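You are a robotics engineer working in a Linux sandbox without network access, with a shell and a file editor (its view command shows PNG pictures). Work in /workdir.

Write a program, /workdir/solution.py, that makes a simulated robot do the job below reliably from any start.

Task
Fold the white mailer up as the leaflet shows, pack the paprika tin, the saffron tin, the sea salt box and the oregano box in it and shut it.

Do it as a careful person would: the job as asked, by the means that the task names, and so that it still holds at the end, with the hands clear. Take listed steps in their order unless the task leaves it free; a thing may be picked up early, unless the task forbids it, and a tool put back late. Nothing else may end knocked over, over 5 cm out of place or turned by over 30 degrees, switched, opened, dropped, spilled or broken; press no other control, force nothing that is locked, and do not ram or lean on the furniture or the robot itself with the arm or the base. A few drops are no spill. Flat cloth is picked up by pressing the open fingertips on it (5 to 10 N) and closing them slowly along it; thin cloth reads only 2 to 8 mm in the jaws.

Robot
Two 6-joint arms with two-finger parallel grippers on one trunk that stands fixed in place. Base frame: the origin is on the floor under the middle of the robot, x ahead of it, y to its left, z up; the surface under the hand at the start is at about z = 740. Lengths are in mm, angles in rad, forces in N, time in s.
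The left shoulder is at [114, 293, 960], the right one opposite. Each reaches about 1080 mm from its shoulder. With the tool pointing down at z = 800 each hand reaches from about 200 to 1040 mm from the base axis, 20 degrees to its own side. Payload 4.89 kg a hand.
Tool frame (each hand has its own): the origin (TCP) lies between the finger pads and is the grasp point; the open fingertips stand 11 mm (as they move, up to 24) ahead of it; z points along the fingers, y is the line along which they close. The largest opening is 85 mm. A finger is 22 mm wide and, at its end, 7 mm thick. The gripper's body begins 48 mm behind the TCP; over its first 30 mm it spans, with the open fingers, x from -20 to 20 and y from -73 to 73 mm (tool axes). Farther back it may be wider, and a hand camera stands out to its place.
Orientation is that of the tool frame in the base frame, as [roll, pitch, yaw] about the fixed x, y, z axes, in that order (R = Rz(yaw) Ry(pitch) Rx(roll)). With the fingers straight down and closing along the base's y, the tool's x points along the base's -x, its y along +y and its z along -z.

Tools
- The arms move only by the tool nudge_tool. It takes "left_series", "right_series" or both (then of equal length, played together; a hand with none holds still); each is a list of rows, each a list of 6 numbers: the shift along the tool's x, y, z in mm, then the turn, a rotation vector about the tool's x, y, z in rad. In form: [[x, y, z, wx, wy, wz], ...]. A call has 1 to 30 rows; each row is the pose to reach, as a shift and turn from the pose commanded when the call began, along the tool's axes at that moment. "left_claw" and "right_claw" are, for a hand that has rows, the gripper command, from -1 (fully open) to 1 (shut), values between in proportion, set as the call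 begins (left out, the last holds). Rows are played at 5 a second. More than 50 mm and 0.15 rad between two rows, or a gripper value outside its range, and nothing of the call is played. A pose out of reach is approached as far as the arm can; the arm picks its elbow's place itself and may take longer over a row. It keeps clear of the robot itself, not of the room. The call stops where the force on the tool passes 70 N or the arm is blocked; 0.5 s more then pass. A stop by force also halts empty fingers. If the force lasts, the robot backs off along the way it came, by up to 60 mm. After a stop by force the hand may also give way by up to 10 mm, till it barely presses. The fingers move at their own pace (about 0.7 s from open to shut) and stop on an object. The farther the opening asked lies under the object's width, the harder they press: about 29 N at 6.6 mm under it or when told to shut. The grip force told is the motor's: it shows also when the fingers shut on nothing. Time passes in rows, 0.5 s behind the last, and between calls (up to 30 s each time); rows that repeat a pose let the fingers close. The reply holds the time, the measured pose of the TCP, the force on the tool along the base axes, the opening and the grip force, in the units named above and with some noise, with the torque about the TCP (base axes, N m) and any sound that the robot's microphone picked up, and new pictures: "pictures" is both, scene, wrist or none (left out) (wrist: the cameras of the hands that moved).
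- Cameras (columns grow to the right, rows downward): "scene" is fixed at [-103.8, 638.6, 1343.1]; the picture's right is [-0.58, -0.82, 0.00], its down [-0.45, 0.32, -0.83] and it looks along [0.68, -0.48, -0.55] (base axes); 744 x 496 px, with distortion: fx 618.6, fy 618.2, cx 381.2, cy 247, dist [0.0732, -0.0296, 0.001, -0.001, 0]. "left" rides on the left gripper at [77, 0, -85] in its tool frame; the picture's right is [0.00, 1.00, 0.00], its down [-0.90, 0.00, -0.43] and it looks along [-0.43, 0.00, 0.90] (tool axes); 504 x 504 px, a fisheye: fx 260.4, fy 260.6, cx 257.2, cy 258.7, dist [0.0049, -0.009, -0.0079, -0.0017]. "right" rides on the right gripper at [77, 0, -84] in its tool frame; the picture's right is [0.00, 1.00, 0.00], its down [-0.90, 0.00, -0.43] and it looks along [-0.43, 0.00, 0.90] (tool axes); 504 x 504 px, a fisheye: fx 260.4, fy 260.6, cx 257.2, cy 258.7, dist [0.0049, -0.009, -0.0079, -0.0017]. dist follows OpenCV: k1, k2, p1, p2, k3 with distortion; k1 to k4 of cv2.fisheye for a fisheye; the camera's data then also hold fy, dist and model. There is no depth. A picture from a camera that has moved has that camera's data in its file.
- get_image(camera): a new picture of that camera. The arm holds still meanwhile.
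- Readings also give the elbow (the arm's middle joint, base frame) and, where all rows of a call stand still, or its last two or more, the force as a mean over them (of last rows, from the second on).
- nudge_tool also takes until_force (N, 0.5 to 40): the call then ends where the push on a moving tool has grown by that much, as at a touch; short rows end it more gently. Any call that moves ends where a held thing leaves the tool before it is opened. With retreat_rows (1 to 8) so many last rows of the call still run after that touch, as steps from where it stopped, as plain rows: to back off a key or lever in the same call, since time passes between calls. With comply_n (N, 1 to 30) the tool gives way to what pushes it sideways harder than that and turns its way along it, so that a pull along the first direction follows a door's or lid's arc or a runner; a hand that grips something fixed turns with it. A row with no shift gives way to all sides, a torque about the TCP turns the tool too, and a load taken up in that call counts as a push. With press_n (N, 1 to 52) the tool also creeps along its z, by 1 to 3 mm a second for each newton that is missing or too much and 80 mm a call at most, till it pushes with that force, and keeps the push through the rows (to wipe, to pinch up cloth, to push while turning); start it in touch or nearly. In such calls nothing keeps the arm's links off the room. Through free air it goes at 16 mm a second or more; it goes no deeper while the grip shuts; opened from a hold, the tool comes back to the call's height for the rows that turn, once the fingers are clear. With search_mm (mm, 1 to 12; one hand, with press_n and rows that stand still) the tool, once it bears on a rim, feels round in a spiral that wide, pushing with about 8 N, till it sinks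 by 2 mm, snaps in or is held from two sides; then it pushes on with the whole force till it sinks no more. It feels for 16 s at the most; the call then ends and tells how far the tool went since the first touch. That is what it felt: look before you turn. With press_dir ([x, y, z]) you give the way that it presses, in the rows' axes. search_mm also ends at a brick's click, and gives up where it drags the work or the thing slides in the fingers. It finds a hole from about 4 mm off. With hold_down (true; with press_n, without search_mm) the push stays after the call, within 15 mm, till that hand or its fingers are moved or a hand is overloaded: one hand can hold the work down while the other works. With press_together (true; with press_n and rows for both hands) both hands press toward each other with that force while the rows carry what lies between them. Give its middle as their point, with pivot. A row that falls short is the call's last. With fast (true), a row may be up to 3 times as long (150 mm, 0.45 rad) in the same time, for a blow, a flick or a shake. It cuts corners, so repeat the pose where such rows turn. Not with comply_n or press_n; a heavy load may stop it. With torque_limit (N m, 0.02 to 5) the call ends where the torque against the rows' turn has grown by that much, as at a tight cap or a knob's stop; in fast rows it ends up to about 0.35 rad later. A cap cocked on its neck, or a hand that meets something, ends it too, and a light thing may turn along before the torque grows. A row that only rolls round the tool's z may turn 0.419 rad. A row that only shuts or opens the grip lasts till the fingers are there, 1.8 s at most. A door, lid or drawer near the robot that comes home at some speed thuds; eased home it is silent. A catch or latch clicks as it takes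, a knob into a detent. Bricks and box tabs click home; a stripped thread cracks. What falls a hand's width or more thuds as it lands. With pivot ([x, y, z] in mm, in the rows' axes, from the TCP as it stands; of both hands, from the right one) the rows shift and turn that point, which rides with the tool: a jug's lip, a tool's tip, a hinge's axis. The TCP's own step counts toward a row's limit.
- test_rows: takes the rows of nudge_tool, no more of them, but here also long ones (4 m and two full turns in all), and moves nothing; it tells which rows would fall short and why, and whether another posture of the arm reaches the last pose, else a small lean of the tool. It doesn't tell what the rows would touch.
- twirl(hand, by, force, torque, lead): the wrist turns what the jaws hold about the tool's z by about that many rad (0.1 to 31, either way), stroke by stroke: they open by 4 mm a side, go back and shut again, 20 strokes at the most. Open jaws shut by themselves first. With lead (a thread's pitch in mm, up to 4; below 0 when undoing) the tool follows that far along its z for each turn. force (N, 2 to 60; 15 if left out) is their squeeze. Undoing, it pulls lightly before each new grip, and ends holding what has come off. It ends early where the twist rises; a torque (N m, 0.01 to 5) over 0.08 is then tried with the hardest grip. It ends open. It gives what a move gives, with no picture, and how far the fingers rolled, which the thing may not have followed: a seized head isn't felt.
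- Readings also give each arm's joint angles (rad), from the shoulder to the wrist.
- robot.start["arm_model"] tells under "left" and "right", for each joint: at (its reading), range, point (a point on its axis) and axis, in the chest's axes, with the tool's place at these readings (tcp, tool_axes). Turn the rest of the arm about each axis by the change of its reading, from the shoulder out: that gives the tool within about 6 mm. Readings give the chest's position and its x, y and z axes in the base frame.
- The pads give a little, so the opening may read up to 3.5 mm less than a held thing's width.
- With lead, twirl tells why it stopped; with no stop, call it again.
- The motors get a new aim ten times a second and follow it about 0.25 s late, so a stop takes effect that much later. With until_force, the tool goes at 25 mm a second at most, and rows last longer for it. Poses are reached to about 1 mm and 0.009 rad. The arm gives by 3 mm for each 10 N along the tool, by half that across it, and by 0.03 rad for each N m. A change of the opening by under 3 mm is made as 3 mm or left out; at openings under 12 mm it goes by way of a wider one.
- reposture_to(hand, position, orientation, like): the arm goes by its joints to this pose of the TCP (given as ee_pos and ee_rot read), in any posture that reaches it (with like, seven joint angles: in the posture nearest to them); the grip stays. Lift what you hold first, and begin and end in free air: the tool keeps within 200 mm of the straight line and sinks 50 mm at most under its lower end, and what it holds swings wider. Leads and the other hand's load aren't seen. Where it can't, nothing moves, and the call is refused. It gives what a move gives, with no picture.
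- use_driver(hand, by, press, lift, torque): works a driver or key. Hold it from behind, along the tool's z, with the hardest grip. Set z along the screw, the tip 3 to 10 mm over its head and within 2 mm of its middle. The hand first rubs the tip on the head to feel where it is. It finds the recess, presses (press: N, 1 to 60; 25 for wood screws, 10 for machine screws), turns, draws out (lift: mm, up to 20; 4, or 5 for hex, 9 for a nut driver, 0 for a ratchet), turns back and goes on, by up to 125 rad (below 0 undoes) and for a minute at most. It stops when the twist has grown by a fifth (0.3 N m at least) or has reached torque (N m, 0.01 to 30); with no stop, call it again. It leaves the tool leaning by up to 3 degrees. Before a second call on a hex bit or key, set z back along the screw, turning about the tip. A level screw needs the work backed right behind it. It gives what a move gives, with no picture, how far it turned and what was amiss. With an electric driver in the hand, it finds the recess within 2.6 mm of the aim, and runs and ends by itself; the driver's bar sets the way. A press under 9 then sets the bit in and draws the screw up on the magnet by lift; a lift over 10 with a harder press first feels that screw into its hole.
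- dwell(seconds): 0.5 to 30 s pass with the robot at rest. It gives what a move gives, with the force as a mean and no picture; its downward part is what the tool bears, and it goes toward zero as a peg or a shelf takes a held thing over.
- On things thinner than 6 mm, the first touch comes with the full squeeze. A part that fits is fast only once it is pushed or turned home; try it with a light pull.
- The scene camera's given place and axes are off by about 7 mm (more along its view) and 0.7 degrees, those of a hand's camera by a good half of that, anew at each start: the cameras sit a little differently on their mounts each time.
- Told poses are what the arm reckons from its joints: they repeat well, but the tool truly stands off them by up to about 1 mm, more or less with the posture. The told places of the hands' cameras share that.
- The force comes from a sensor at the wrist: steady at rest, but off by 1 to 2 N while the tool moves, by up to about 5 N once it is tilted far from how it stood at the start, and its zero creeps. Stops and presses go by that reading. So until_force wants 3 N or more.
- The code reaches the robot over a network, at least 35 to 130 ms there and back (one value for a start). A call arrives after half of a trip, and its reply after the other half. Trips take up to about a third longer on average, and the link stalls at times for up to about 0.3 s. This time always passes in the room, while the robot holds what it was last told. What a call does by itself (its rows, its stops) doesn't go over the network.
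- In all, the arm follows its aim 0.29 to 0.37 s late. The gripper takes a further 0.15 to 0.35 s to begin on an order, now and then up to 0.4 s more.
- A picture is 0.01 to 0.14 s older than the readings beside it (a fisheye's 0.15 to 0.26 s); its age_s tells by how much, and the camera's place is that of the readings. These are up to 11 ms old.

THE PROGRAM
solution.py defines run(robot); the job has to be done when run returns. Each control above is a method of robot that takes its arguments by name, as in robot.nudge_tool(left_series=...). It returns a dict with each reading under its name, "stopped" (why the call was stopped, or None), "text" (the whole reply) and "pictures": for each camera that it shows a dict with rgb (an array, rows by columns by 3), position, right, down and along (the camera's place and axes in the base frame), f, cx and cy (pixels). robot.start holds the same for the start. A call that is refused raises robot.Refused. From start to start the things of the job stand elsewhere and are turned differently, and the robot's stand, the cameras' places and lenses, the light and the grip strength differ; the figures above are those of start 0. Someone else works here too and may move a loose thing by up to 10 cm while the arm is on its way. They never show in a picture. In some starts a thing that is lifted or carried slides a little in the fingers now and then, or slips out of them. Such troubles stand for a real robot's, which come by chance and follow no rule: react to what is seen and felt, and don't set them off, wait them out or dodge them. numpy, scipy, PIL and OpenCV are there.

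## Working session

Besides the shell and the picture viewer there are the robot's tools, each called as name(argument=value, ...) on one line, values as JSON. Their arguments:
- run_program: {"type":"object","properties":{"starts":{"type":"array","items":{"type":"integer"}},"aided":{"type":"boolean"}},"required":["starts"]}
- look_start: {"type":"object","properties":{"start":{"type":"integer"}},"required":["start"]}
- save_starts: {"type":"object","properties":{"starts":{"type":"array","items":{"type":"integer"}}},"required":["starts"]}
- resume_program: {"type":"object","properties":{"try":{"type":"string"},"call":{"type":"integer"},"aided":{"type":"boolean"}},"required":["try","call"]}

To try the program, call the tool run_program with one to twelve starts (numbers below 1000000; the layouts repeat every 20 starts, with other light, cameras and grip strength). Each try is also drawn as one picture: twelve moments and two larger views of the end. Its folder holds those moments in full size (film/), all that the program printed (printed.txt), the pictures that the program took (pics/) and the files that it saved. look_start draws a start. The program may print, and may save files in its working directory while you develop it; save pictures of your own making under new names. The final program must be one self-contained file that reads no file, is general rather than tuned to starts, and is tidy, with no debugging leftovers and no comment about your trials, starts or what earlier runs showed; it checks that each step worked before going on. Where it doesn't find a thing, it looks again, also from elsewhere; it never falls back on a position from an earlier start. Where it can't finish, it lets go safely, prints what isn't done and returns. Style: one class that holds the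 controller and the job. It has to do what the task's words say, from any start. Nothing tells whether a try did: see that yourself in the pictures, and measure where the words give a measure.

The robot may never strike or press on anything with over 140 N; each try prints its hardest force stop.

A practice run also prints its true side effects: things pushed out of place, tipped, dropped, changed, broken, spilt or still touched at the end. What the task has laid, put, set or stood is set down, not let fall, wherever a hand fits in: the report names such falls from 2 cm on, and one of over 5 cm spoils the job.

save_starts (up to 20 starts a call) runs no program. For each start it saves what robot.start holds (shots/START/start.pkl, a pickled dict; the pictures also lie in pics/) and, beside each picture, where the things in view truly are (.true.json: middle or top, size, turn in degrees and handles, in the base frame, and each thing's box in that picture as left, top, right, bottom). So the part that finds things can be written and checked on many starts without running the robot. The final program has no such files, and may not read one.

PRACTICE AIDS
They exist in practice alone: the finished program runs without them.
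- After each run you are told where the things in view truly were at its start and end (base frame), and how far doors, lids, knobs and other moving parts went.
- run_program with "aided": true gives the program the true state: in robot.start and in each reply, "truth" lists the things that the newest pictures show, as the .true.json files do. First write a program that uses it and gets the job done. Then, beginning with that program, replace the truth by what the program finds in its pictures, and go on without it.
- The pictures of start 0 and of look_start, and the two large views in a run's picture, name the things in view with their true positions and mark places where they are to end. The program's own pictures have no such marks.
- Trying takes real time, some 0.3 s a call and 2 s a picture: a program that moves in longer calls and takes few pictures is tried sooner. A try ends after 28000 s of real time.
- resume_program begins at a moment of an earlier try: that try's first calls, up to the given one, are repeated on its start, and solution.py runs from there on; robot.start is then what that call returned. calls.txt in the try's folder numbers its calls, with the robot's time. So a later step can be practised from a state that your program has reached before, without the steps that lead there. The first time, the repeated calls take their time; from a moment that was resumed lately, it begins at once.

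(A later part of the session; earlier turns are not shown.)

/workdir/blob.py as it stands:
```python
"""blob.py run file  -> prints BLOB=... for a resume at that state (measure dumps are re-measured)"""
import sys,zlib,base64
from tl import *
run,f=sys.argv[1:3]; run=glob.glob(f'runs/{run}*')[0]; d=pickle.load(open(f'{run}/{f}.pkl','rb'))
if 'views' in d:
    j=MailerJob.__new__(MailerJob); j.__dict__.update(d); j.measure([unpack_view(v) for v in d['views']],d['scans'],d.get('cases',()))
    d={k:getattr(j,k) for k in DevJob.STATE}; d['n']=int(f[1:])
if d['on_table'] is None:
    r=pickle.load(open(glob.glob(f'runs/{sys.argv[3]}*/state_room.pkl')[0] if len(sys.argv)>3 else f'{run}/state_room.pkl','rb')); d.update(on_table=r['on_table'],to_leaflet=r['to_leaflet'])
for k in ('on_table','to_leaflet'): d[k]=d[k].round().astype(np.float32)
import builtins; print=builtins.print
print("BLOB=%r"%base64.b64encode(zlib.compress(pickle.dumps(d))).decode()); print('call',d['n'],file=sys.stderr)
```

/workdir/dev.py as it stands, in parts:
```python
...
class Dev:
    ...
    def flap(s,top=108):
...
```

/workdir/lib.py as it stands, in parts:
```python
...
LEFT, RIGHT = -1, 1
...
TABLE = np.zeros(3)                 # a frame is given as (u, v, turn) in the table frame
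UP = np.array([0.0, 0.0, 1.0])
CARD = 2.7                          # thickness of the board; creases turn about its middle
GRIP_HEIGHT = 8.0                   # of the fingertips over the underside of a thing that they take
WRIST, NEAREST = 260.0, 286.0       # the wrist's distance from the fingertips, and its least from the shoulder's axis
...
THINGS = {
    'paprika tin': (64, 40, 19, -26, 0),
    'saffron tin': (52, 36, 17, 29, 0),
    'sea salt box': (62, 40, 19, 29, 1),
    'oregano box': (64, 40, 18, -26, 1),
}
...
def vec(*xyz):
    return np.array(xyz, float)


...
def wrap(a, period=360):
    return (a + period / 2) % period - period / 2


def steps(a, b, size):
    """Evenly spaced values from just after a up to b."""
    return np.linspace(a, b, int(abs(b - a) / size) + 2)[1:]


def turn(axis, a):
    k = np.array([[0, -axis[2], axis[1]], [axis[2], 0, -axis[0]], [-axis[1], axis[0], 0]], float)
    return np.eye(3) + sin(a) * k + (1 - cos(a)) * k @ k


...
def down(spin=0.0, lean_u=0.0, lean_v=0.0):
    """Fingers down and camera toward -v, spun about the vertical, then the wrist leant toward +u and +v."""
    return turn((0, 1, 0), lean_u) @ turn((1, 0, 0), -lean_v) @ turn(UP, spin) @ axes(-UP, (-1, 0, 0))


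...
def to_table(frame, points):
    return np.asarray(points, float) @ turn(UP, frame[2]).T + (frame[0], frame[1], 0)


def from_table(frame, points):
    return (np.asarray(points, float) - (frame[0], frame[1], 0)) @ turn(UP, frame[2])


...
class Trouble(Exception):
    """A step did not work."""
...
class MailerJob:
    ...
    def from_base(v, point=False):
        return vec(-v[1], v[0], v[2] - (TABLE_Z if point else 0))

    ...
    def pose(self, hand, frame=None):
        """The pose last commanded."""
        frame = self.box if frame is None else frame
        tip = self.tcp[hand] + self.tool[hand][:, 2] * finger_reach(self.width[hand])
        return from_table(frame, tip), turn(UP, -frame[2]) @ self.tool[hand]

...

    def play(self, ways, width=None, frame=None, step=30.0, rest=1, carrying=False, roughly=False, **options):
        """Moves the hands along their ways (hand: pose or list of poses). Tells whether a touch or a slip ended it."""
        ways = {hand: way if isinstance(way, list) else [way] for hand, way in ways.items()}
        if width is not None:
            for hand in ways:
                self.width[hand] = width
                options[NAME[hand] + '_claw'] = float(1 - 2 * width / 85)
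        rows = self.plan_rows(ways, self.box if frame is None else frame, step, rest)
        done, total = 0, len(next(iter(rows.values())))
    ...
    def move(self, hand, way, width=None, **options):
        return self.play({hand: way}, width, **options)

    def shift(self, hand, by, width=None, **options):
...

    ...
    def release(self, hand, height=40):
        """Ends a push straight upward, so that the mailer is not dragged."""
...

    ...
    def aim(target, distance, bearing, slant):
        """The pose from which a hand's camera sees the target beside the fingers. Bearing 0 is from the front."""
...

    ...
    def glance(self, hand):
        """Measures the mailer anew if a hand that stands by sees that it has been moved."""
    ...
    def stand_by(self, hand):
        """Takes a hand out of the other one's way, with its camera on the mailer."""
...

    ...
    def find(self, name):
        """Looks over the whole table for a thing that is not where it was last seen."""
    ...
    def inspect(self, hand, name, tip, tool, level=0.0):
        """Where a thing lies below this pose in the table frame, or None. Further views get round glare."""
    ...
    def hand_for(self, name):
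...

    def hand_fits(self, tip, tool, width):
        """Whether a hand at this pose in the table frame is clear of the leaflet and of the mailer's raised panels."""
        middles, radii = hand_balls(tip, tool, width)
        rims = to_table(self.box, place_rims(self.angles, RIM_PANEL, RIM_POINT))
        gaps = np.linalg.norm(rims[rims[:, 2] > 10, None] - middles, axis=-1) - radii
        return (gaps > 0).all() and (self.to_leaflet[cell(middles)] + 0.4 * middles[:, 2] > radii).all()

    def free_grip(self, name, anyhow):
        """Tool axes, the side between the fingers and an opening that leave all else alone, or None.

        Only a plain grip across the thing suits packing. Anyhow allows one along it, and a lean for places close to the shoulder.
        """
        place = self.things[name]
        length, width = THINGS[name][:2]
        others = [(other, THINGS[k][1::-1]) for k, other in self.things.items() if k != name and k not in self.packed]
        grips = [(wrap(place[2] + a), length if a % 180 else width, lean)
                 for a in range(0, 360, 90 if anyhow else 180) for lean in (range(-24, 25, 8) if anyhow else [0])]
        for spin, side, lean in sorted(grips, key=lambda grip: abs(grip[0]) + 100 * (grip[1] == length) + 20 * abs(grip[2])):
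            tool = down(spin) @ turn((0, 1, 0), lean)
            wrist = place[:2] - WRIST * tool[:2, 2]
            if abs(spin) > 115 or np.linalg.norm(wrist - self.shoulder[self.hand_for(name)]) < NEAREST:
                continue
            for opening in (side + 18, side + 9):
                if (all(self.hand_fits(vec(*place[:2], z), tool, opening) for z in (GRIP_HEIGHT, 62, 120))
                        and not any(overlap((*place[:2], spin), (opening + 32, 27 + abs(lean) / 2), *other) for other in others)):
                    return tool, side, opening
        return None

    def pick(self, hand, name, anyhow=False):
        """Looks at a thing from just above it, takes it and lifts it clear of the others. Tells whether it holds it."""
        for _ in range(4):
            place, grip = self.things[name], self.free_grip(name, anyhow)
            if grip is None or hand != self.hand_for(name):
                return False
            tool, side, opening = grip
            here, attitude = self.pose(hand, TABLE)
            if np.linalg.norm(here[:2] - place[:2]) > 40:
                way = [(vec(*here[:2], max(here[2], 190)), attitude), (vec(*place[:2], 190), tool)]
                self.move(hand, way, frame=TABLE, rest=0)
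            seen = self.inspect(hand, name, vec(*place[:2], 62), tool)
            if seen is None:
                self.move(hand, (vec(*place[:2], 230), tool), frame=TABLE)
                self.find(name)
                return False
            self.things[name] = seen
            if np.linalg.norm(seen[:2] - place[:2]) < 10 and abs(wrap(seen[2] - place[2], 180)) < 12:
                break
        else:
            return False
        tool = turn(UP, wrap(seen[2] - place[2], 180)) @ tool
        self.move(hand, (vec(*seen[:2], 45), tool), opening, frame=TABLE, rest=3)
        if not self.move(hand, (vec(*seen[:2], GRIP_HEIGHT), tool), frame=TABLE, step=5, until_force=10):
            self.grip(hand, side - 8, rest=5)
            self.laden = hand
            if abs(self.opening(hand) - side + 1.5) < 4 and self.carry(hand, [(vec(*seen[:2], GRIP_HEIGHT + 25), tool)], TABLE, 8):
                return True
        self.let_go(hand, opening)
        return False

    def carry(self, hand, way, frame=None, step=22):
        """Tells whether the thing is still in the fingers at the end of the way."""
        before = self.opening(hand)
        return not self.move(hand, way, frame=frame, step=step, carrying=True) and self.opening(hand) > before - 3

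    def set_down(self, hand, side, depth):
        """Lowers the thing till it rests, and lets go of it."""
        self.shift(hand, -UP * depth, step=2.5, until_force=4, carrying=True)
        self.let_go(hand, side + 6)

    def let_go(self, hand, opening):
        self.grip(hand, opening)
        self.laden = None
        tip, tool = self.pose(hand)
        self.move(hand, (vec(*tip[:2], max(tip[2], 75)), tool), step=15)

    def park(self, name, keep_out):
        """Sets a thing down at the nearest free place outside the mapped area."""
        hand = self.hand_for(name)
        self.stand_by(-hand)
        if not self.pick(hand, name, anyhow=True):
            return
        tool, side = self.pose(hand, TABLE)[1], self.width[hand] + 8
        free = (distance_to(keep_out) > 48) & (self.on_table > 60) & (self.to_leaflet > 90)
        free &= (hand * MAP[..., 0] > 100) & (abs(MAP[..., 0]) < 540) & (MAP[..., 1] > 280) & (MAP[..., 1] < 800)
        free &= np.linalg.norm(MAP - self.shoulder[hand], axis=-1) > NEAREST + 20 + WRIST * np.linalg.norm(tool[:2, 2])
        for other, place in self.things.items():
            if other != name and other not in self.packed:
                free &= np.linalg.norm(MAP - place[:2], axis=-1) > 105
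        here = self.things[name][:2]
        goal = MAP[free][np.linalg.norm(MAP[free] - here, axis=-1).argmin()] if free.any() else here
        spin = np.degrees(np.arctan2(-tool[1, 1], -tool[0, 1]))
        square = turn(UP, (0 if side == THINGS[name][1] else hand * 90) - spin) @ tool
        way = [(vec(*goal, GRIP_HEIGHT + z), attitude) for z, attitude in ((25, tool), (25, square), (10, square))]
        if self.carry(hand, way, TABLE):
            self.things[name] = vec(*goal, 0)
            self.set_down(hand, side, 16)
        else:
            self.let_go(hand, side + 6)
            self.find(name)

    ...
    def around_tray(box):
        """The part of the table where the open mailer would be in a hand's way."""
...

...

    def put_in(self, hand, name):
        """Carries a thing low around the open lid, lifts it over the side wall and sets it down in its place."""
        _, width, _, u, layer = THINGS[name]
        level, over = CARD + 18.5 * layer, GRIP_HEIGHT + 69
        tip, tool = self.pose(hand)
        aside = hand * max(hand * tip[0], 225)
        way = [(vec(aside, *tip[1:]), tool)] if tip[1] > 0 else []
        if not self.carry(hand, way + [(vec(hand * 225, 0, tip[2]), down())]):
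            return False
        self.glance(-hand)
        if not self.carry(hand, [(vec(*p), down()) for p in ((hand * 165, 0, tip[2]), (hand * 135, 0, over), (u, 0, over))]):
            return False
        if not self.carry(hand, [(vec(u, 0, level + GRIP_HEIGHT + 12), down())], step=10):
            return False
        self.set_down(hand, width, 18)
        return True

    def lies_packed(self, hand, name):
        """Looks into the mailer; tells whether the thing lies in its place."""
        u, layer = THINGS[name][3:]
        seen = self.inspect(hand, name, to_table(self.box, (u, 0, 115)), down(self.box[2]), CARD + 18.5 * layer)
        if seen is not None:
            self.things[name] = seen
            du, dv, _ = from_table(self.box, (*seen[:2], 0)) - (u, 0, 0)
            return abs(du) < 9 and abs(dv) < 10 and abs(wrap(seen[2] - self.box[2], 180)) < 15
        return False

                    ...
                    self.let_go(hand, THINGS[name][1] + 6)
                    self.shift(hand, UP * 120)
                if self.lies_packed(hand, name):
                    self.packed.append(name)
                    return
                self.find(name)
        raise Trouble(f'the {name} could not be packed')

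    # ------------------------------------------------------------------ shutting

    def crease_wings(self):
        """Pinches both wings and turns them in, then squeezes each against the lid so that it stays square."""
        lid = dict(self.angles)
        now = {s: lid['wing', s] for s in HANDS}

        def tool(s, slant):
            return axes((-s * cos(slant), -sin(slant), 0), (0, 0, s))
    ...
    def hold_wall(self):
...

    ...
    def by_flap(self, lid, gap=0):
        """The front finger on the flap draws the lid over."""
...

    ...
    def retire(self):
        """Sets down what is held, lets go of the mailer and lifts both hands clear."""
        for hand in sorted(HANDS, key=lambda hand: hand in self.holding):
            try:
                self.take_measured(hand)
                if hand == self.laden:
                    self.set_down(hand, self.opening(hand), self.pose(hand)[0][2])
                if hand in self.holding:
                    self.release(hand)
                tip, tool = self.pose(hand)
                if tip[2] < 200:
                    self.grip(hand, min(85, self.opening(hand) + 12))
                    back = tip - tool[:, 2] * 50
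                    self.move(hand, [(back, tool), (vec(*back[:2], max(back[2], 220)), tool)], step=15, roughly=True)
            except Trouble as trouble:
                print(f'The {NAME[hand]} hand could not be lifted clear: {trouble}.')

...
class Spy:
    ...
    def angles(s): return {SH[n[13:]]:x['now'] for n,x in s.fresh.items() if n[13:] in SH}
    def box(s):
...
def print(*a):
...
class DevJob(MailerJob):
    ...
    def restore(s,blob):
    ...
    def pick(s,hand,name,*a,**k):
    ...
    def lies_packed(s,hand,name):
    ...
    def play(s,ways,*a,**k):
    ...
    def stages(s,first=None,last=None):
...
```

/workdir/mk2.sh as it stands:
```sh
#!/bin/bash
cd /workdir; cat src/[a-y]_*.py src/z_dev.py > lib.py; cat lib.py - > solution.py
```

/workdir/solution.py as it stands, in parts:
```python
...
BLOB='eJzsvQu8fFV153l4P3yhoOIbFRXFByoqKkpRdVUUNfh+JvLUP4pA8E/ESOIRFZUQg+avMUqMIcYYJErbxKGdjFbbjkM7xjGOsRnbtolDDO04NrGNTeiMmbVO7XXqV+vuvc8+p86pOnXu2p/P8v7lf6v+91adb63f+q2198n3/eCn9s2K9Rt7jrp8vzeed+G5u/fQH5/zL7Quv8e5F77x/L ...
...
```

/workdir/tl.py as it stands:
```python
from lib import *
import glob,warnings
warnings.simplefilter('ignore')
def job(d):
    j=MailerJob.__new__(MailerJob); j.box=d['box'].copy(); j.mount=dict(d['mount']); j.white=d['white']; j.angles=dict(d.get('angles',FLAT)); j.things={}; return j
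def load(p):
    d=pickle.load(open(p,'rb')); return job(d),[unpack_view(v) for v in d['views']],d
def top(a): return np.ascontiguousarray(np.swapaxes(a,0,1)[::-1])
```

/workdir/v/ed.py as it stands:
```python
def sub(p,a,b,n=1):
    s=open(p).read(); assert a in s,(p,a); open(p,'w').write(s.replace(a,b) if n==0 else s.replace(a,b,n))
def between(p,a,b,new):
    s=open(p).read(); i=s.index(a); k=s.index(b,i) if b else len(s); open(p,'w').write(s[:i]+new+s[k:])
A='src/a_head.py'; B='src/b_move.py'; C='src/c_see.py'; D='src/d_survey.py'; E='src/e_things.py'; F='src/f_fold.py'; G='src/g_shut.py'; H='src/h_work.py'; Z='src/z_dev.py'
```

```bash
cd /workdir && cp -r src src_075 && python3 - <<'EOF'
exec(open('v/ed.py').read())
sub(A,"GRIP_HEIGHT = 8.0 ","LAYER = 18.5                        # height of one layer of things\nGRIP_HEIGHT = 8.0 ")
sub(E,"""    def hand_fits(self""","""    def level_of(self, name):
        \"\"\"The height of a thing's underside: that of its layer if it lies within the mailer's walls, else 0.\"\"\"
        u, v, _ = from_table(self.box, (*self.things[name][:2], 0))
        inside = self.angles['outer', LEFT] > 80 and abs(u) < 85 and abs(v) < 52
        return CARD + LAYER * THINGS[name][4] if inside else 0.0

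    def hand_fits(self""")
sub(E,"""        length, width = THINGS[name][:2]
        others""","""        length, width = THINGS[name][:2]
        if self.level_of(name):
            return down(wrap(place[2], 180)), width, width + 9
        others""")
between(E,"    def pick(self","    def carry(self",'''    def pick(self, hand, name, anyhow=False):
        """Looks at a thing from just above it, takes it and lifts it clear of the others. Tells whether it holds it."""
        for _ in range(4):
            place, level, grip = self.things[name], self.level_of(name), self.free_grip(name, anyhow)
            if grip is None or not level and hand != self.hand_for(name):
                return False
            tool, side, opening = grip
            here, attitude = self.pose(hand, TABLE)
            if np.linalg.norm(here[:2] - place[:2]) > 40:
                way = [(vec(*here[:2], max(here[2], 190)), attitude), (vec(*place[:2], 190), tool)]
                self.move(hand, way, frame=TABLE, rest=0)
            above = 115 if level else 62
            seen = self.inspect(hand, name, vec(*place[:2], above), tool, level)
            if seen is None:
                self.move(hand, (vec(*place[:2], 230), tool), frame=TABLE)
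                self.find(name)
                return False
            self.things[name] = seen
            if np.linalg.norm(seen[:2] - place[:2]) < 10 and abs(wrap(seen[2] - place[2], 180)) < 12:
                break
        else:
            return False
        tool, tip = turn(UP, wrap(seen[2] - place[2], 180)) @ tool, vec(*seen[:2], level + GRIP_HEIGHT)
        self.move(hand, (vec(*seen[:2], min(above - 17, 70)), tool), opening, frame=TABLE, rest=3)
        if not self.move(hand, (tip, tool), frame=TABLE, step=5, until_force=10):
            self.grip(hand, side - 8, rest=5)
            self.laden = hand
            if abs(self.opening(hand) - side + 1.5) < 4 and self.carry(hand, [(tip + UP * 25, tool)], TABLE, 8):
                return True
        self.let_go(hand, opening)
        return False

''')
between(G,"    def put_in(self","    # ------------------------------------------------------------------ shutting",'''    def bring_over(self, hand, u):
        """Carries a thing low around the open lid and lifts it over the side wall. Tells whether it is still held."""
        tip, tool = self.pose(hand)
        way = [(vec(hand * max(hand * tip[0], 225), *tip[1:]), tool)] if tip[1] > 0 else []
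        if not self.carry(hand, way + [(vec(hand * 225, 0, tip[2]), down())]):
            return False
        self.glance(-hand)
        over = GRIP_HEIGHT + 69
        return self.carry(hand, [(vec(*p), down()) for p in ((hand * 165, 0, tip[2]), (hand * 135, 0, over), (u, 0, over))])

    def put_in(self, hand, name):
        """Sets the held thing down in its place, and looks where it lies."""
        _, width, _, u, layer = THINGS[name]
        level = CARD + LAYER * layer
        held = self.level_of(name) or self.bring_over(hand, u)
        heights = self.pose(hand)[0][2], level + GRIP_HEIGHT + 12
        if held and self.carry(hand, [(vec(u, 0, z), down()) for z in heights], step=10):
            self.set_down(hand, width, 18)
        else:
            self.let_go(hand, width + 6)
            self.shift(hand, UP * 120)
        seen = self.inspect(hand, name, to_table(self.box, (u, 0, 115)), down(self.box[2]), level)
        if seen is None:
            self.find(name)
        else:
            self.things[name] = seen

    def in_place(self, name):
        place = self.things[name]
        du, dv, _ = from_table(self.box, (*place[:2], 0)) - (THINGS[name][3], 0, 0)
        return abs(du) < 9 and abs(dv) < 10 and abs(wrap(place[2] - self.box[2], 180)) < 15

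    def pack(self, name):
        for _ in range(8):
            hand = self.hand_for(name)
            self.stand_by(-hand)
            if self.free_grip(name, anyhow=False) is None:
                self.park(name, self.around_tray(self.box))
            elif self.pick(hand, name):
                self.put_in(hand, name)
            if self.in_place(name):
                self.packed.append(name)
                return
        raise Trouble(f'the {name} could not be packed')

''')
between(Z,"    def lies_packed(s","    def play(s","""    def in_place(s,name):
        r=super().in_place(name); t=s.robot.fresh.get(name); (log if r else print)(s.robot.n,'packed',name,r,np.round(from_table(s.box,(*s.things[name][:2],0))[:2]),round(s.things[name][2]-s.box[2]),t and (np.round(from_table(s.box,s.from_base(t['centre'],True))),round(t['yaw']))); return r
""")
EOF
python3 blob.py 075_start37 state_lockL > v/blob; tail -3 runs/075_start37/calls.txt; (cat v/blob; cat <<'EOF'
class T(DevJob):
    drops={'paprika tin':(5,6,25,30),'saffron tin':(48,-8,-20,30),'sea salt box':(10,5,35,50),'oregano box':(-45,4,10,50)}
    def bring_over(s,hand,u):
        r=super().bring_over(hand,u); name=list(THINGS)[len(s.packed)]
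        if r and name in s.drops:
            du,dv,sp,z=s.drops.pop(name); s.move(hand,[(vec(du,dv,77),down(sp)),(vec(du,dv,z),down(sp))]); print('drop',name); return False
        return r
def run(robot):
    j=T(robot).restore(BLOB); j.stages('p1','p4')
EOF
) | ./mk2.sh
```

```text
276 592.3 s nudge_tool
277 592.3 s get_image
278 592.4 s get_imagecall 278
```

resume_program(try="075_start37", call=278, aided=true)

```text
start 37: the program ran to its end; ended at 1077 s after 294 calls; force stops 0; side effects: none; picture: runs/077_start37/film.png
truly, at the start (base frame, mm): white mailer middle [417.0, -10.0, 741.0], turned -97.0 degrees; paprika tin middle [515.0, 223.0, 749.0], turned -89.0 degrees; white mailer inside top [421.0, -10.0, 743.0], turned -97.0 degrees; saffron tin middle [512.0, -234.0, 748.0], turned -95.0 degrees; sea salt box middle [352.0, -267.0, 749.0], turned -55.0 degrees; oregano box middle [386.0, 269.0, 749.0], turned -78.0 degrees; white mailer left back ear middle [506.0, 87.0, 741.0], turned to 0.0 degrees (shut 90.0, open 0.0); white mailer left inner wall middle [438.0, 163.0, 741.0], turned to -0.0 degrees (shut 90.0, open 0.0); white mailer left wall top middle [435.0, 134.0, 741.0], turned to -0.0 degrees (shut 90.0, open 0.0); white mailer left lid wing middle [583.0, 67.0, 741.0], turned to 0.0 degrees (shut 90.0, open 0.0); white mailer left outer wall middle [431.0, 104.0, 741.0], turned to -0.0 degrees (shut 90.0, open 0.0); white mailer right lid wing middle [560.0, -124.0, 741.0], turned to 0.0 degrees (shut 90.0, open 0.0); white mailer right back ear middle [480.0, -126.0, 741.0], turned to 0.0 degrees (shut 90.0, open 0.0); white mailer right inner wall middle [396.0, -183.0, 741.0], turned to -0.0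 degrees (shut 90.0, open 0.0); white mailer right wall top middle [400.0, -154.0, 741.0], turned to -0.0 degrees (shut 90.0, open 0.0); white mailer right outer wall middle [403.0, -124.0, 741.0], turned to -0.0 degrees (shut 90.0, open 0.0)
truly, at the end (base frame, mm): white mailer middle [475.0, -6.0, 742.0], turned -90.0 degrees; paprika tin middle [474.0, 20.0, 752.0], turned 0.0 degrees; white mailer inside top [479.0, -6.0, 743.0], turned -90.0 degrees; saffron tin middle [467.0, -51.0, 752.0], turned 158.0 degrees; sea salt box middle [352.0, -267.0, 749.0], turned -55.0 degrees; oregano box middle [386.0, 269.0, 749.0], turned -78.0 degrees; white mailer tuck flap middle [590.0, -6.0, 900.0], turned to -0.0 degrees (shut 90.0, open 0.0); white mailer lid middle [553.0, -6.0, 838.0], turned to -30.1 degrees (shut 90.0, open 0.0); white mailer right lid wing middle [553.0, -102.0, 838.0], turned to 0.0 degrees (shut 90.0, open 0.0); white mailer right wall top middle [476.0, -91.0, 794.0], turned to 95.0 degrees (shut 90.0, open 0.0); white mailer right inner wall middle [476.0, -88.0, 768.0], turned to 84.2 degrees (shut 90.0, open 0.0); white mailer left lid wing middle [552.0, 90.0, 838.0], turned to -0.0 degrees (shut 90.0, open 0.0); white mailer right outer wall middle [476.0, -95.0, 768.0], turned to 89.5 degrees (shut 90.0, open 0.0); white mailer front wall middle [424.0, -6.0, 768.0], turned to 89.6 degrees (shut 90.0, open 0.0); white mailer back wall middle [527.0, -6.0, 768.0], turned to 89.5 degrees (shut 90.0, open 0.0); white mailer left wall top middle [475.0, 79.0, 794.0], turned to 94.7 degrees (shut 90.0, open 0.0)
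truly, parts that move: white mailer left back ear turns from 90 (shut) to 0 (open) degrees: 0 at the start, 0 to 90.1 on the way, 89.4 at the end; white mailer left inner wall turns from 90 (shut) to 0 (open) degrees: -0 at the start, -0 to 99.6 on the way, 84.5 at the end; white mailer left wall top turns from 90 (shut) to 0 (open) degrees: -0 at the start, -0 to 98.6 on the way, 94.7 at the end; white mailer left lid wing turns from 90 (shut) to 0 (open) degrees: 0 at the start, 0 to 0 on the way, -0 at the end; white mailer left outer wall turns from 90 (shut) to 0 (open) degrees: -0 at the start, -0.1 to 90.5 on the way, 89.5 at the end; white mailer right lid wing turns from 90 (shut) to 0 (open) degrees: 0 at the start, 0 to 0 on the way, 0 at the end; white mailer right back ear turns from 90 (shut) to 0 (open) degrees: 0 at the start, 0 to 90 on the way, 89.4 at the end; white mailer right inner wall turns from 90 (shut) to 0 (open) degrees: -0 at the start, -0 to 109.9 on the way, 84.2 at the end
.,  12.]), 158)
439 pack pick saffron tin False [ 48. 470. -23.] 45.6
439 packed saffron tin False [45. -7.] -23 (array([ 47., -10.,  11.]), 158)
Trouble with packing the saffron tin: the saffron tin could not be packed.
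  at 439 [] 
454 pack pick saffron tin False [ 48. 470. -24.] 45.6
454 packed saffron tin False [43. -7.] -24 (array([ 46., -10.,  12.]), 158)
461 pack pick saffron tin False [ 48. 470. -22.] 45.6
461 packed saffron tin False [44. -7.] -22 (array([ 46., -10.,  11.]), 158)
468 pack pick saffron tin False [ 48. 469. -23.] 45.6
468 packed saffron tin False [44. -7.] -23 (array([ 46., -10.,  11.]), 158)
475 pack pick saffron tin False [ 48. 470. -23.] 45.6
475 packed saffron tin False [44. -7.] -23 (array([ 46., -10.,  11.]), 158)
482 pack pick saffron tin False [ 48. 470. -23.] 45.6
482 packed saffron tin False [44. -7.] -23 (array([ 46., -10.,  11.]), 158)
489 pack pick saffron tin False [ 48. 469. -23.] 45.6
489 packed saffron tin False [44. -7.] -23 (array([ 46., -10.,  11.]), 158)
496 pack pick saffron tin False [ 48. 469. -23.] 45.6
496 packed saffron tin False [44. -7.] -23 (array([ 47., -10.,  11.]), 158)
503 pack pick saffron tin False [ 49. 470. -23.] 45.6
503 packed saffron tin False [44. -7.] -23 (array([ 47., -10.,  12.]), 158)
Trouble with packing the saffron tin: the saffron tin could not be packed.
  at 503 [] 
518 pack pick saffron tin False [ 48. 470. -22.] 44.9
518 packed saffron tin False [43. -7.] -22 (array([ 46., -10.,  12.]), 158)
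525 pack pick saffron tin False [ 49. 470. -23.] 44.9
525 packed saffron tin False [44. -7.] -24 (array([ 46., -10.,  12.]), 158)
532 pack pick saffron tin False [ 49. 470. -23.] 44.9
532 packed saffron tin False [44. -7.] -24 (array([ 46., -10.,  12.]), 158)
539 pack pick saffron tin False [ 49. 470. -23.] 44.9
539 packed saffron tin False [44. -7.] -23 (array([ 46., -10.,  12.]), 158)
546 pack pick saffron tin False [ 49. 470. -23.] 44.9
546 packed saffron tin False [44. -7.] -24 (array([ 46., -10.,  12.]), 158)
553 pack pick saffron tin False [ 49. 470. -23.] 44.9
553 packed saffron tin False [44. -7.] -23 (array([ 46., -10.,  12.]), 158)
560 pack pick saffron tin False [ 49. 470. -23.] 44.9
560 packed saffron tin False [44. -7.] -24 (array([ 46., -10.,  12.]), 158)
567 pack pick saffron tin False [ 49. 470. -23.] 44.9
567 packed saffron tin False [44. -7.] -24 (array([ 46., -10.,  12.]), 158)
Trouble with packing the saffron tin: the saffron tin could not be packed.
  at 567 [] 
FAILED p2
```

```bash
cd /workdir && head -c 1500 runs/077_start37/printed.txt; python3 - <<'EOF'
exec(open('v/ed.py').read())
between(G,"    def in_place(self","    def pack(self",'''    def in_place(self, name):
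        """Whether a thing lies in its half of the mailer, out of the way of the lid's wing and flap."""
        length, width, _, u, _ = THINGS[name]
        corners = [(a * width / 2, b * length / 2, 0) for a in (-1, 1) for b in (-1, 1)]
        corners = from_table(self.box, to_table(self.things[name], corners)) * np.sign(u)
        return -3 < corners[:, 0].min() and corners[:, 0].max() < 72 and abs(corners[:, 1]).max() < 44

''')
EOF
(cat v/blob; cat <<'EOF'
class T(DevJob):
    drops={'paprika tin':(-44,2,8,30),'saffron tin':(42,-4,-15,30),'sea salt box':(10,5,35,50),'oregano box':(-15,-8,-20,60)}
    def bring_over(s,hand,u):
        r=super().bring_over(hand,u); name=list(THINGS)[len(s.packed)]
        if r and name in s.drops:
            du,dv,sp,z=s.drops.pop(name); s.move(hand,[(vec(du,dv,77),down(sp)),(vec(du,dv,z),down(sp))]); print('drop',name); return False
        return r
    def attempt(s,n,a,c):
        try: a(); return True
        except Trouble as t: print(t); return False
def run(robot):
    j=T(robot).restore(BLOB); j.stages('p1','shut')
EOF
) | ./mk2.sh
```

```text
drop paprika tin
295 packed paprika tin False [5. 6.] 25 (array([ 6.,  5., 12.]), 25)
drop saffron tin
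326 packed saffron tin False [47. -8.] -22 (array([ 48., -10.,  11.]), 157)
333 pack pick saffron tin False [ 46. 469. -23.] 44.9
333 packed saffron tin False [47. -8.] -23 (array([ 48., -10.,  11.]), 157)
340 pack pick saffron tin False [ 46. 469. -23.] 44.9
340 packed saffron tin False [46. -8.] -23 (array([ 48., -10.,  11.]), 157)
347 pack pick saffron tin False [ 46. 469. -23.] 44.9
347 packed saffron tin False [47. -8.] -23 (array([ 49., -10.,  11.]), 157)
354 pack pick saffron tin False [ 47. 469. -24.] 44.9
354 packed saffron tin False [47. -8.] -24 (array([ 49., -10.,  12.]), 157)
361 pack pick saffron tin False [ 46. 470. -22.] 44.9
361 packed saffron tin False [47. -8.] -22 (array([ 49., -10.,  12.]), 157)
368 pack pick saffron tin False [ 47. 470. -23.] 44.9
368 packed saffron tin False [47. -8.] -22 (array([ 49., -10.,  12.]), 157)
375 pack pick saffron tin False [ 47. 469. -23.] 44.9
375 packed saffron tin False [47. -8.] -22 (array([ 49., -10.,  12.]), 158)
Trouble with packing the saffron tin: the saffron tin could not be packed.
  at 375 [] 
390 pack pick saffron tin False [ 47. 470. -23.] 45.6
390 packed saffron tin False [44. -7.] -23 (array([ 46., -10.,  12.]), 158)
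397 pack pick saffron tin False [ 47. 470. -22.] 45.6
397 packed saffron tin False [44. -7.] -22 (array([ 46., -10.,  12.]), 158)
404 pack pick saffron tin False [ 47. 469. -23.] 45.6
404 packe
```

resume_program(try="075_start37", call=278, aided=true)

```text
start 37: the program ran to its end; ended at 780 s after 109 calls; force stops 0; side effects: sea salt box was let fall 2 cm into its place; picture: runs/078_start37/film.png
truly, at the start (base frame, mm): white mailer middle [417.0, -10.0, 741.0], turned -97.0 degrees; paprika tin middle [515.0, 223.0, 749.0], turned -89.0 degrees; white mailer inside top [421.0, -10.0, 743.0], turned -97.0 degrees; saffron tin middle [512.0, -234.0, 748.0], turned -95.0 degrees; sea salt box middle [352.0, -267.0, 749.0], turned -55.0 degrees; oregano box middle [386.0, 269.0, 749.0], turned -78.0 degrees; white mailer left back ear middle [506.0, 87.0, 741.0], turned to 0.0 degrees (shut 90.0, open 0.0); white mailer left inner wall middle [438.0, 163.0, 741.0], turned to -0.0 degrees (shut 90.0, open 0.0); white mailer left wall top middle [435.0, 134.0, 741.0], turned to -0.0 degrees (shut 90.0, open 0.0); white mailer left lid wing middle [583.0, 67.0, 741.0], turned to 0.0 degrees (shut 90.0, open 0.0); white mailer left outer wall middle [431.0, 104.0, 741.0], turned to -0.0 degrees (shut 90.0, open 0.0); white mailer right lid wing middle [560.0, -124.0, 741.0], turned to 0.0 degrees (shut 90.0, open 0.0); white mailer right back ear middle [480.0, -126.0, 741.0], turned to 0.0 degrees (shut 90.0, open 0.0); white mailer right inner wall middle [396.0, -183.0, 741.0], turned to -0.0 degrees (shut 90.0, open 0.0); white mailer right wall top middle [400.0, -154.0, 741.0], turned to -0.0 degrees (shut 90.0, open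 0.0); white mailer right outer wall middle [403.0, -124.0, 741.0], turned to -0.0 degrees (shut 90.0, open 0.0)
truly, at the end (base frame, mm): white mailer middle [475.0, 1.0, 741.0], turned -90.0 degrees; paprika tin middle [477.0, 52.0, 752.0], turned 16.0 degrees; white mailer inside top [479.0, 1.0, 743.0], turned -90.0 degrees; saffron tin middle [473.0, -50.0, 751.0], turned 173.0 degrees; sea salt box middle [480.0, 3.0, 752.0], turned 27.0 degrees; oregano box middle [386.0, 269.0, 749.0], turned -78.0 degrees; white mailer lid middle [553.0, 1.0, 837.0], turned to -30.1 degrees (shut 90.0, open 0.0); white mailer front wall middle [424.0, 1.0, 768.0], turned to 89.4 degrees (shut 90.0, open 0.0); white mailer back wall middle [527.0, 1.0, 768.0], turned to 89.3 degrees (shut 90.0, open 0.0); white mailer left wall top middle [476.0, 86.0, 794.0], turned to 94.8 degrees (shut 90.0, open 0.0); white mailer right wall top middle [475.0, -84.0, 794.0], turned to 94.7 degrees (shut 90.0, open 0.0); white mailer left inner wall middle [476.0, 83.0, 768.0], turned to 84.4 degrees (shut 90.0, open 0.0); white mailer right inner wall middle [475.0, -80.0, 768.0], turned to 84.5 degrees (shut 90.0, open 0.0); white mailer left outer wall middle [476.0, 90.0, 768.0], turned to 89.5 degrees (shut 90.0, open 0.0); white mailer right outer wall middle [475.0, -87.0, 768.0], turned to 89.5 degrees (shut 90.0, open 0.0); white mailer left front ear middle [446.0, 86.0, 767.0], turned to 89.4 degrees (shut 90.0, open 0.0)
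truly, parts that move: white mailer left back ear turns from 90 (shut) to 0 (open) degrees: 0 at the start, 0 to 0 on the way, 0 at the end; white mailer left inner wall turns from 90 (shut) to 0 (open) degrees: -0 at the start, -0 to 84.4 on the way, 84.4 at the end; white mailer left wall top turns from 90 (shut) to 0 (open) degrees: -0 at the start, -0 to 94.8 on the way, 94.8 at the end; white mailer left lid wing turns from 90 (shut) to 0 (open) degrees: 0 at the start, 0 to 0 on the way, -0 at the end; white mailer left outer wall turns from 90 (shut) to 0 (open) degrees: -0 at the start, -0 to 89.5 on the way, 89.5 at the end; white mailer right lid wing turns from 90 (shut) to 0 (open) degrees: 0 at the start, 0 to 0 on the way, 0 at the end; white mailer right back ear turns from 90 (shut) to 0 (open) degrees: 0 at the start, 0 to 0 on the way, 0 at the end; white mailer right inner wall turns from 90 (shut) to 0 (open) degrees: -0 at the start, -0 to 84.5 on the way, 84.5 at the end
drop paprika tin
drop saffron tin
drop sea salt box
329 packed sea salt box False [5. 2.] 33 (array([ 7.,  5., 23.]), 31)
338 pack pick sea salt box False [  6. 480.  32.] 49.2
338 packed sea salt box False [6. 3.] 33 (array([ 3.,  6., 22.]), 30)
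346 pack pick sea salt box False [  3. 480.  31.] 49.2
346 packed sea salt box False [3. 3.] 31 (array([ 0.,  4., 21.]), 30)
354 pack pick sea salt box False [ -1. 479.  31.] 49.2
354 packed sea salt box False [-0.  2.] 31 (array([-3.,  3., 12.]), 27)
363 pack pick sea salt box False [ -1. 474.  27.] 49.2
363 packed sea salt box False [-1. -3.] 27 (array([-3.,  3., 12.]), 27)
371 pack pick sea salt box False [ -2. 474.  27.] 49.2
371 packed sea salt box False [-1. -3.] 27 (array([-3.,  3., 12.]), 27)
379 pack pick sea salt box False [ -2. 474.  27.] 48.7
379 packed sea salt box False [-2. -3.] 27 (array([-3.,  3., 12.]), 27)
387 pack pick sea salt box False [ -2. 474.  27.] 48.7
387 packed sea salt box False [-2. -4.] 28 (array([-3.,  3., 12.]), 27)
the sea salt box could not be packed
FAILED p3
```

```bash
cd /workdir && python3 - <<'EOF'
exec(open('v/ed.py').read())
between(E,"    def set_down(self","    def let_go(self",'''    def set_down(self, hand, side, level=0.0):
        """Lowers the thing till it rests, slowly from just above this level on, and lets go of it."""
        tip, tool = self.pose(hand)
        for z, step, force in ((level + GRIP_HEIGHT + 12, 5, 8), (GRIP_HEIGHT - 6, 2.5, 4)):
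            if z < tip[2] and self.move(hand, (vec(*tip[:2], z), tool), step=step, until_force=force, carrying=True):
                break
        self.let_go(hand, side + 6)

''')
sub(E,"self.set_down(hand, side, 16)","self.set_down(hand, side)")
sub(H,"self.set_down(hand, self.opening(hand), self.pose(hand)[0][2])","self.set_down(hand, self.opening(hand))")
between(G,"        heights = self.pose","        else:\n            self.let_go(hand, width + 6)","""        if held and self.carry(hand, [(vec(u, 0, self.pose(hand)[0][2]), down())], step=10):
            self.set_down(hand, width, level)
""")
sub(G,"            hand = self.hand_for(name)\n            self.stand_by(-hand)\n            if self.free_grip(name, anyhow=False)","            hand, was_inside = self.hand_for(name), self.level_of(name)\n            self.stand_by(-hand)\n            if self.free_grip(name, anyhow=False)")
sub(G,"            if self.in_place(name):","            if self.in_place(name) or was_inside and self.level_of(name):       # one try at setting it right will do")
EOF
(cat v/blob; cat <<'EOF'
class T(DevJob):
    drops={'saffron tin':(46,-8,-20,30),'sea salt box':(10,5,35,50),'oregano box':(-15,-8,-20,60)}
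    def bring_over(s,hand,u):
        r=super().bring_over(hand,u); name=list(THINGS)[len(s.packed)]
        if r and name in s.drops:
            du,dv,sp,z=s.drops.pop(name); s.move(hand,[(vec(du,dv,77),down(sp)),(vec(du,dv,z),down(sp))]); print('drop',name); return False
        return r
    def attempt(s,n,a,c):
        try: a(); return True
        except Trouble as t: print(t); return False
def run(robot):
    j=T(robot).restore(BLOB); j.stages('p1','shut')
EOF
) | ./mk2.sh
```

```text
(no output)
```

resume_program(try="075_start37", call=278, aided=true)

```text
start 37: the program ran to its end; ended at 922 s after 175 calls; force stops 0; side effects: none; picture: runs/079_start37/film.png
truly, at the start (base frame, mm): white mailer middle [417.0, -10.0, 741.0], turned -97.0 degrees; paprika tin middle [515.0, 223.0, 749.0], turned -89.0 degrees; white mailer inside top [421.0, -10.0, 743.0], turned -97.0 degrees; saffron tin middle [512.0, -234.0, 748.0], turned -95.0 degrees; sea salt box middle [352.0, -267.0, 749.0], turned -55.0 degrees; oregano box middle [386.0, 269.0, 749.0], turned -78.0 degrees; white mailer left back ear middle [506.0, 87.0, 741.0], turned to 0.0 degrees (shut 90.0, open 0.0); white mailer left inner wall middle [438.0, 163.0, 741.0], turned to -0.0 degrees (shut 90.0, open 0.0); white mailer left wall top middle [435.0, 134.0, 741.0], turned to -0.0 degrees (shut 90.0, open 0.0); white mailer left lid wing middle [583.0, 67.0, 741.0], turned to 0.0 degrees (shut 90.0, open 0.0); white mailer left outer wall middle [431.0, 104.0, 741.0], turned to -0.0 degrees (shut 90.0, open 0.0); white mailer right lid wing middle [560.0, -124.0, 741.0], turned to 0.0 degrees (shut 90.0, open 0.0); white mailer right back ear middle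 [480.0, -126.0, 741.0], turned to 0.0 degrees (shut 90.0, open 0.0); white mailer right inner wall middle [396.0, -183.0, 741.0], turned to -0.0 degrees (shut 90.0, open 0.0); white mailer right wall top middle [400.0, -154.0, 741.0], turned to -0.0 degrees (shut 90.0, open 0.0); white mailer right outer wall middle [403.0, -124.0, 741.0], turned to -0.0 degrees (shut 90.0, open 0.0)
truly, at the end (base frame, mm): white mailer right wall top middle [474.0, -88.0, 794.0], turned to 94.9 degrees (shut 90.0, open 0.0); white mailer left wall top middle [472.0, 82.0, 794.0], turned to 94.7 degrees (shut 90.0, open 0.0); white mailer lid middle [474.0, -3.0, 792.0], turned to 91.4 degrees (shut 90.0, open 0.0); white mailer right lid wing middle [475.0, -80.0, 773.0], turned to 90.6 degrees (shut 90.0, open 0.0); white mailer left lid wing middle [473.0, 73.0, 773.0], turned to 93.7 degrees (shut 90.0, open 0.0); white mailer right inner wall middle [474.0, -84.0, 768.0], turned to 84.3 degrees (shut 90.0, open 0.0); white mailer left inner wall middle [472.0, 79.0, 768.0], turned to 84.5 degrees (shut 90.0, open 0.0); white mailer right outer wall middle [474.0, -91.0, 768.0], turned to 89.5 degrees (shut 90.0, open 0.0); white mailer left outer wall middle [472.0, 86.0, 768.0], turned to 89.5 degrees (shut 90.0, open 0.0); white mailer front wall middle [421.0, -4.0, 768.0], turned to 89.3 degrees (shut 90.0, open 0.0); white mailer tuck flap middle [424.0, -4.0, 767.0], turned to 88.1 degrees (shut 90.0, open 0.0); white mailer back wall middle [524.0, -2.0, 768.0], turned to 91.2 degrees (shut 90.0, open 0.0); mailer leaflet middle [838.0, 108.0, 873.0], turned -84.0 degrees
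truly, parts that move: white mailer left back ear turns from 90 (shut) to 0 (open) degrees: 0 at the start, 0 to 89.4 on the way, 89.4 at the end; white mailer left inner wall turns from 90 (shut) to 0 (open) degrees: -0 at the start, -0 to 84.5 on the way, 84.5 at the end; white mailer left wall top turns from 90 (shut) to 0 (open) degrees: -0 at the start, -0 to 94.8 on the way, 94.7 at the end; white mailer left lid wing turns from 90 (shut) to 0 (open) degrees: 0 at the start, 0 to 171.9 on the way, 93.7 at the end; white mailer left outer wall turns from 90 (shut) to 0 (open) degrees: -0 at the start, -0 to 89.5 on the way, 89.5 at the end; white mailer right lid wing turns from 90 (shut) to 0 (open) degrees: 0 at the start, 0 to 170.9 on the way, 90.6 at the end; white mailer right back ear turns from 90 (shut) to 0 (open) degrees: 0 at the start, 0 to 0 on the way, 0 at the end; white mailer right inner wall turns from 90 (shut) to 0 (open) degrees: -0 at the start, -0 to 84.6 on the way, 84.3 at the end
drop saffron tin
324 /bring_over/bring_over/carry STOP stopped in row 6 (right hand): the held thing left the tool; the commanded pose is now the measured 
336 packed sea salt box False [180.   0.] 0 (array([182.,  -2.,   9.]), 0)
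drop sea salt box
353 packed sea salt box False [10.  5.] 34 (array([12.,  3., 31.]), 34)
367 packed sea salt box False [19. -1.] -9 (array([19., -0., 24.]), -9)
377 bring_over/bring_over/glance q=0.64 box=1,477,-0 ERR[-1.1  1.4  0.1]
drop oregano box
384 packed oregano box False [-23.  -6.] -18 (array([-22.,  -7.,  33.]), -19)
DONE
```

```bash
cd /workdir && grep "==" runs/079_start37/log.txt; python3 - <<'EOF'
exec(open('v/ed.py').read())
between(G,"        self.hold_wall()\n        point, tool = self.by_flap(-30, 15)","        self.move(RIGHT, self.aim((0, 0, 40), 340, 80, 55))","""        leaning_back = self.angles['lid'] < 8
        if leaning_back:
            self.hold_wall()
        point, tool = self.by_flap(-30, 15)
        self.move(LEFT, [(vec(-40, 20, 260), down(-90)), (point + (0, -10, 55), tool), (point, tool)], 44)
        self.move(LEFT, [self.by_flap(a) for a in steps(-35, 14, 6)], step=12)
        if leaning_back:
            self.release(RIGHT)
""")
EOF
python3 blob.py 079_start37 state_flap > v/blob; (cat v/blob; cat <<'EOF'
class T(DevJob):
    def by_corner(s,lid,width=36,reach=27):
        p,t=super().by_corner(lid,width,reach)
        return (p if s.retrying else p+vec(0,-12*np.clip((lid-40)/10,0,1),0)),t
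def run(robot):
    j=T(robot).restore(BLOB); j.trace=('tuck',); j.peek=('lid','T','B'); j.stages('shut','shut')
EOF
) | ./mk2.sh
```

```text
== p1 call 296 t=624 real=37
== p2 call 313 t=656 real=68
== p3 call 367 t=743 real=156
== p4 call 398 t=796 real=223
== wings call 418 t=841 real=298
== flap call 435 t=878 real=367
== shut call 453 t=922 real=458call 435
```

resume_program(try="079_start37", call=435, aided=true)

```text
start 37: the program ran to its end; ended at 1029 s after 53 calls; force stops 0; side effects: salt box was dropped, not set down; sea salt box was let fall 6 cm into its place; oregano box was let fall 3 cm into its place; picture: runs/080_start37/film.png
truly, at the start (base frame, mm): white mailer middle [417.0, -10.0, 741.0], turned -97.0 degrees; paprika tin middle [515.0, 223.0, 749.0], turned -89.0 degrees; white mailer inside top [421.0, -10.0, 743.0], turned -97.0 degrees; saffron tin middle [512.0, -234.0, 748.0], turned -95.0 degrees; sea salt box middle [352.0, -267.0, 749.0], turned -55.0 degrees; oregano box middle [386.0, 269.0, 749.0], turned -78.0 degrees; white mailer left back ear middle [506.0, 87.0, 741.0], turned to 0.0 degrees (shut 90.0, open 0.0); white mailer left inner wall middle [438.0, 163.0, 741.0], turned to -0.0 degrees (shut 90.0, open 0.0); white mailer left wall top middle [435.0, 134.0, 741.0], turned to -0.0 degrees (shut 90.0, open 0.0); white mailer left lid wing middle [583.0, 67.0, 741.0], turned to 0.0 degrees (shut 90.0, open 0.0); white mailer left outer wall middle [431.0, 104.0, 741.0], turned to -0.0 degrees (shut 90.0, open 0.0); white mailer right lid wing middle [560.0, -124.0, 741.0], turned to 0.0 degrees (shut 90.0, open 0.0); white mailer right back ear middle [480.0, -126.0, 741.0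], turned to 0.0 degrees (shut 90.0, open 0.0); white mailer right inner wall middle [396.0, -183.0, 741.0], turned to -0.0 degrees (shut 90.0, open 0.0); white mailer right wall top middle [400.0, -154.0, 741.0], turned to -0.0 degrees (shut 90.0, open 0.0); white mailer right outer wall middle [403.0, -124.0, 741.0], turned to -0.0 degrees (shut 90.0, open 0.0)
truly, at the end (base frame, mm): white mailer middle [337.0, -66.0, 741.0], turned -118.0 degrees; paprika tin middle [574.0, 271.0, 749.0], turned 5.0 degrees; white mailer inside top [340.0, -67.0, 743.0], turned -118.0 degrees; saffron tin middle [326.0, -119.0, 751.0], turned 158.0 degrees; sea salt box middle [350.0, -79.0, 752.0], turned -28.0 degrees; oregano box middle [351.0, -72.0, 771.0], turned -29.0 degrees; white mailer tuck flap middle [429.0, -115.0, 904.0], turned to 15.0 degrees (shut 90.0, open 0.0); white mailer lid middle [404.0, -101.0, 838.0], turned to -27.7 degrees (shut 90.0, open 0.0); white mailer right lid wing middle [358.0, -186.0, 839.0], turned to 0.7 degrees (shut 90.0, open 0.0); white mailer left lid wing middle [450.0, -17.0, 839.0], turned to -0.1 degrees (shut 90.0, open 0.0); white mailer back wall middle [382.0, -90.0, 768.0], turned to 89.2 degrees (shut 90.0, open 0.0); white mailer left wall top middle [377.0, 10.0, 794.0], turned to 93.6 degrees (shut 90.0, open 0.0); white mailer right wall top middle [296.0, -141.0, 794.0], turned to 91.4 degrees (shut 90.0, open 0.0); white mailer right back ear middle [322.0, -154.0, 767.0], turned to 89.4 degrees (shut 90.0, open 0.0); white mailer left back ear middle [403.0, -4.0, 767.0], turned to 89.4 degrees (shut 90.0, open 0.0); white mailer left outer wall middle [379.0, 12.0, 768.0], turned to 89.5 degrees (shut 90.0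, open 0.0)
truly, parts that move: white mailer left back ear turns from 90 (shut) to 0 (open) degrees: 0 at the start, 0 to 89.4 on the way, 89.4 at the end; white mailer left inner wall turns from 90 (shut) to 0 (open) degrees: -0 at the start, -0 to 85.6 on the way, 85.6 at the end; white mailer left wall top turns from 90 (shut) to 0 (open) degrees: -0 at the start, -0 to 94.8 on the way, 93.6 at the end; white mailer left lid wing turns from 90 (shut) to 0 (open) degrees: 0 at the start, -0.1 to 0 on the way, -0.1 at the end; white mailer left outer wall turns from 90 (shut) to 0 (open) degrees: -0 at the start, -0 to 89.5 on the way, 89.5 at the end; white mailer right lid wing turns from 90 (shut) to 0 (open) degrees: 0 at the start, 0 to 1.3 on the way, 0.7 at the end; white mailer right back ear turns from 90 (shut) to 0 (open) degrees: 0 at the start, 0 to 89.4 on the way, 89.4 at the end; white mailer right inner wall turns from 90 (shut) to 0 (open) degrees: -0 at the start, -0 to 87.8 on the way, 87.8 at the end
   437 shut/tuck l -29.3,100.0,201.2 F -0.4,0.1,-2.2 w44 B=85 lid=-28 T=15
437 shut/tuck OFF left 52.6 [-29. 100. 201.] [-0.  0. -2.]
   439 shut/tuck l -64.9,2.6,179.5 F 0.0,0.2,-1.9 w44 B=85 lid=-28 T=15
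439 shut/tuck OFF left 78.1 [-65.   3. 179.] [ 0.  0. -2.]
   441 /release/shift r -0.8,-12.6,69.2 F 0.4,-0.9,-1.0 w0 B=86 lid=-28 T=15
   443 shut/tuck r 143.6,-25.2,217.2 F 0.4,-0.4,-1.8 w0 B=87 lid=-31
   445 shut/tuck l -66.1,-24.7,151.7 F 0.5,-0.9,-1.8 w44 B=87 lid=-31 T=15
445 shut/tuck OFF left 80.0 [-66. -25. 152.] [ 0. -1. -2.]
447 shut/tuck q=0.00 box=2,480,1 ERR[-157.4   67.4  -10.1] lid=31(-31) T=84(15) Lw=93(-0) Rw=96(1)
Trouble with shutting the lid: the lid did not come over.
  at 447 [] 
455  q=0.00 box=2,480,1 ERR[-63.4  73.5   5.7] lid=31(-31) T=84(15) Lw=93(-0) Rw=96(1)
456  heard: thud, thud
458  q=0.10 box=2,480,1 ERR[-64.  142.6  28.8] lid=31(-28) T=84(15) Lw=93(-0) Rt=94(91) Ri=85(88) Rw=96(1)
461  q=0.02 box=2,480,1 ERR[-63.9 142.6  28.8] lid=31(-28) T=84(15) Lw=93(-0) Rt=94(91) Ri=85(88) Rw=96(1)
Trouble with shutting the lid: the mailer was lost from sight.
  at 461 [] 
467  q=0.01 box=2,480,1 ERR[-64.  142.5  28.8] lid=31(-28) T=84(15) Lw=93(-0) Rw=96(1)
470  q=0.02 box=2,480,1 ERR[-64.  142.5  28.8] lid=31(-28) T=84(15) Lw=93(-0) Rt=94(91) Rw=96(1)
473  q=0.01 box=2,480,1 ERR[-64.  142.6  28.8] lid=31(-28) T=84(15) Lw=93(-0) Rt=94(91) Ri=85(88) Rw=96(1)
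Trouble with shutting the lid: the mailer was lost from sight.
  at 473 [] 
479  q=0.01 box=2,480,1 ERR[-64.  142.5  28.8] lid=31(-28) T=84(15) Lw=93(-0) Rw=96(1)
482  q=0.05 box=2,480,1 ERR[-64.  142.6  28.8] lid=31(-28) T=84(15) Lw=93(-0) Rt=94(91) Rw=96(1)
485  q=0.01 box=2,480,1 ERR[-63.9 142.6  28.8] lid=31(-28) T=84(15) Lw=93(-0) Rt=94(91) Rw=96(1)
Trouble with shutting the lid: the mailer was lost from sight.
  at 485 [] 
FAILED shut
```

```bash
cd /workdir && grep "== flap" runs/070_start5/log.txt; python3 blob.py 070_start5 state_flap > v/blob; (cat v/blob; cat <<'EOF'
class T(DevJob):
    def by_corner(s,lid,width=36,reach=27):
        p,t=super().by_corner(lid,width,reach)
        return (p if s.retrying else p+vec(0,-12*np.clip((lid-40)/10,0,1),0)),t
def run(robot):
    j=T(robot).restore(BLOB); j.trace=('tuck',); j.peek=('lid','T','B'); j.stages('shut','shut')
EOF
) | ./mk2.sh
```

```text
== flap call 374 t=809 real=918call 374
```

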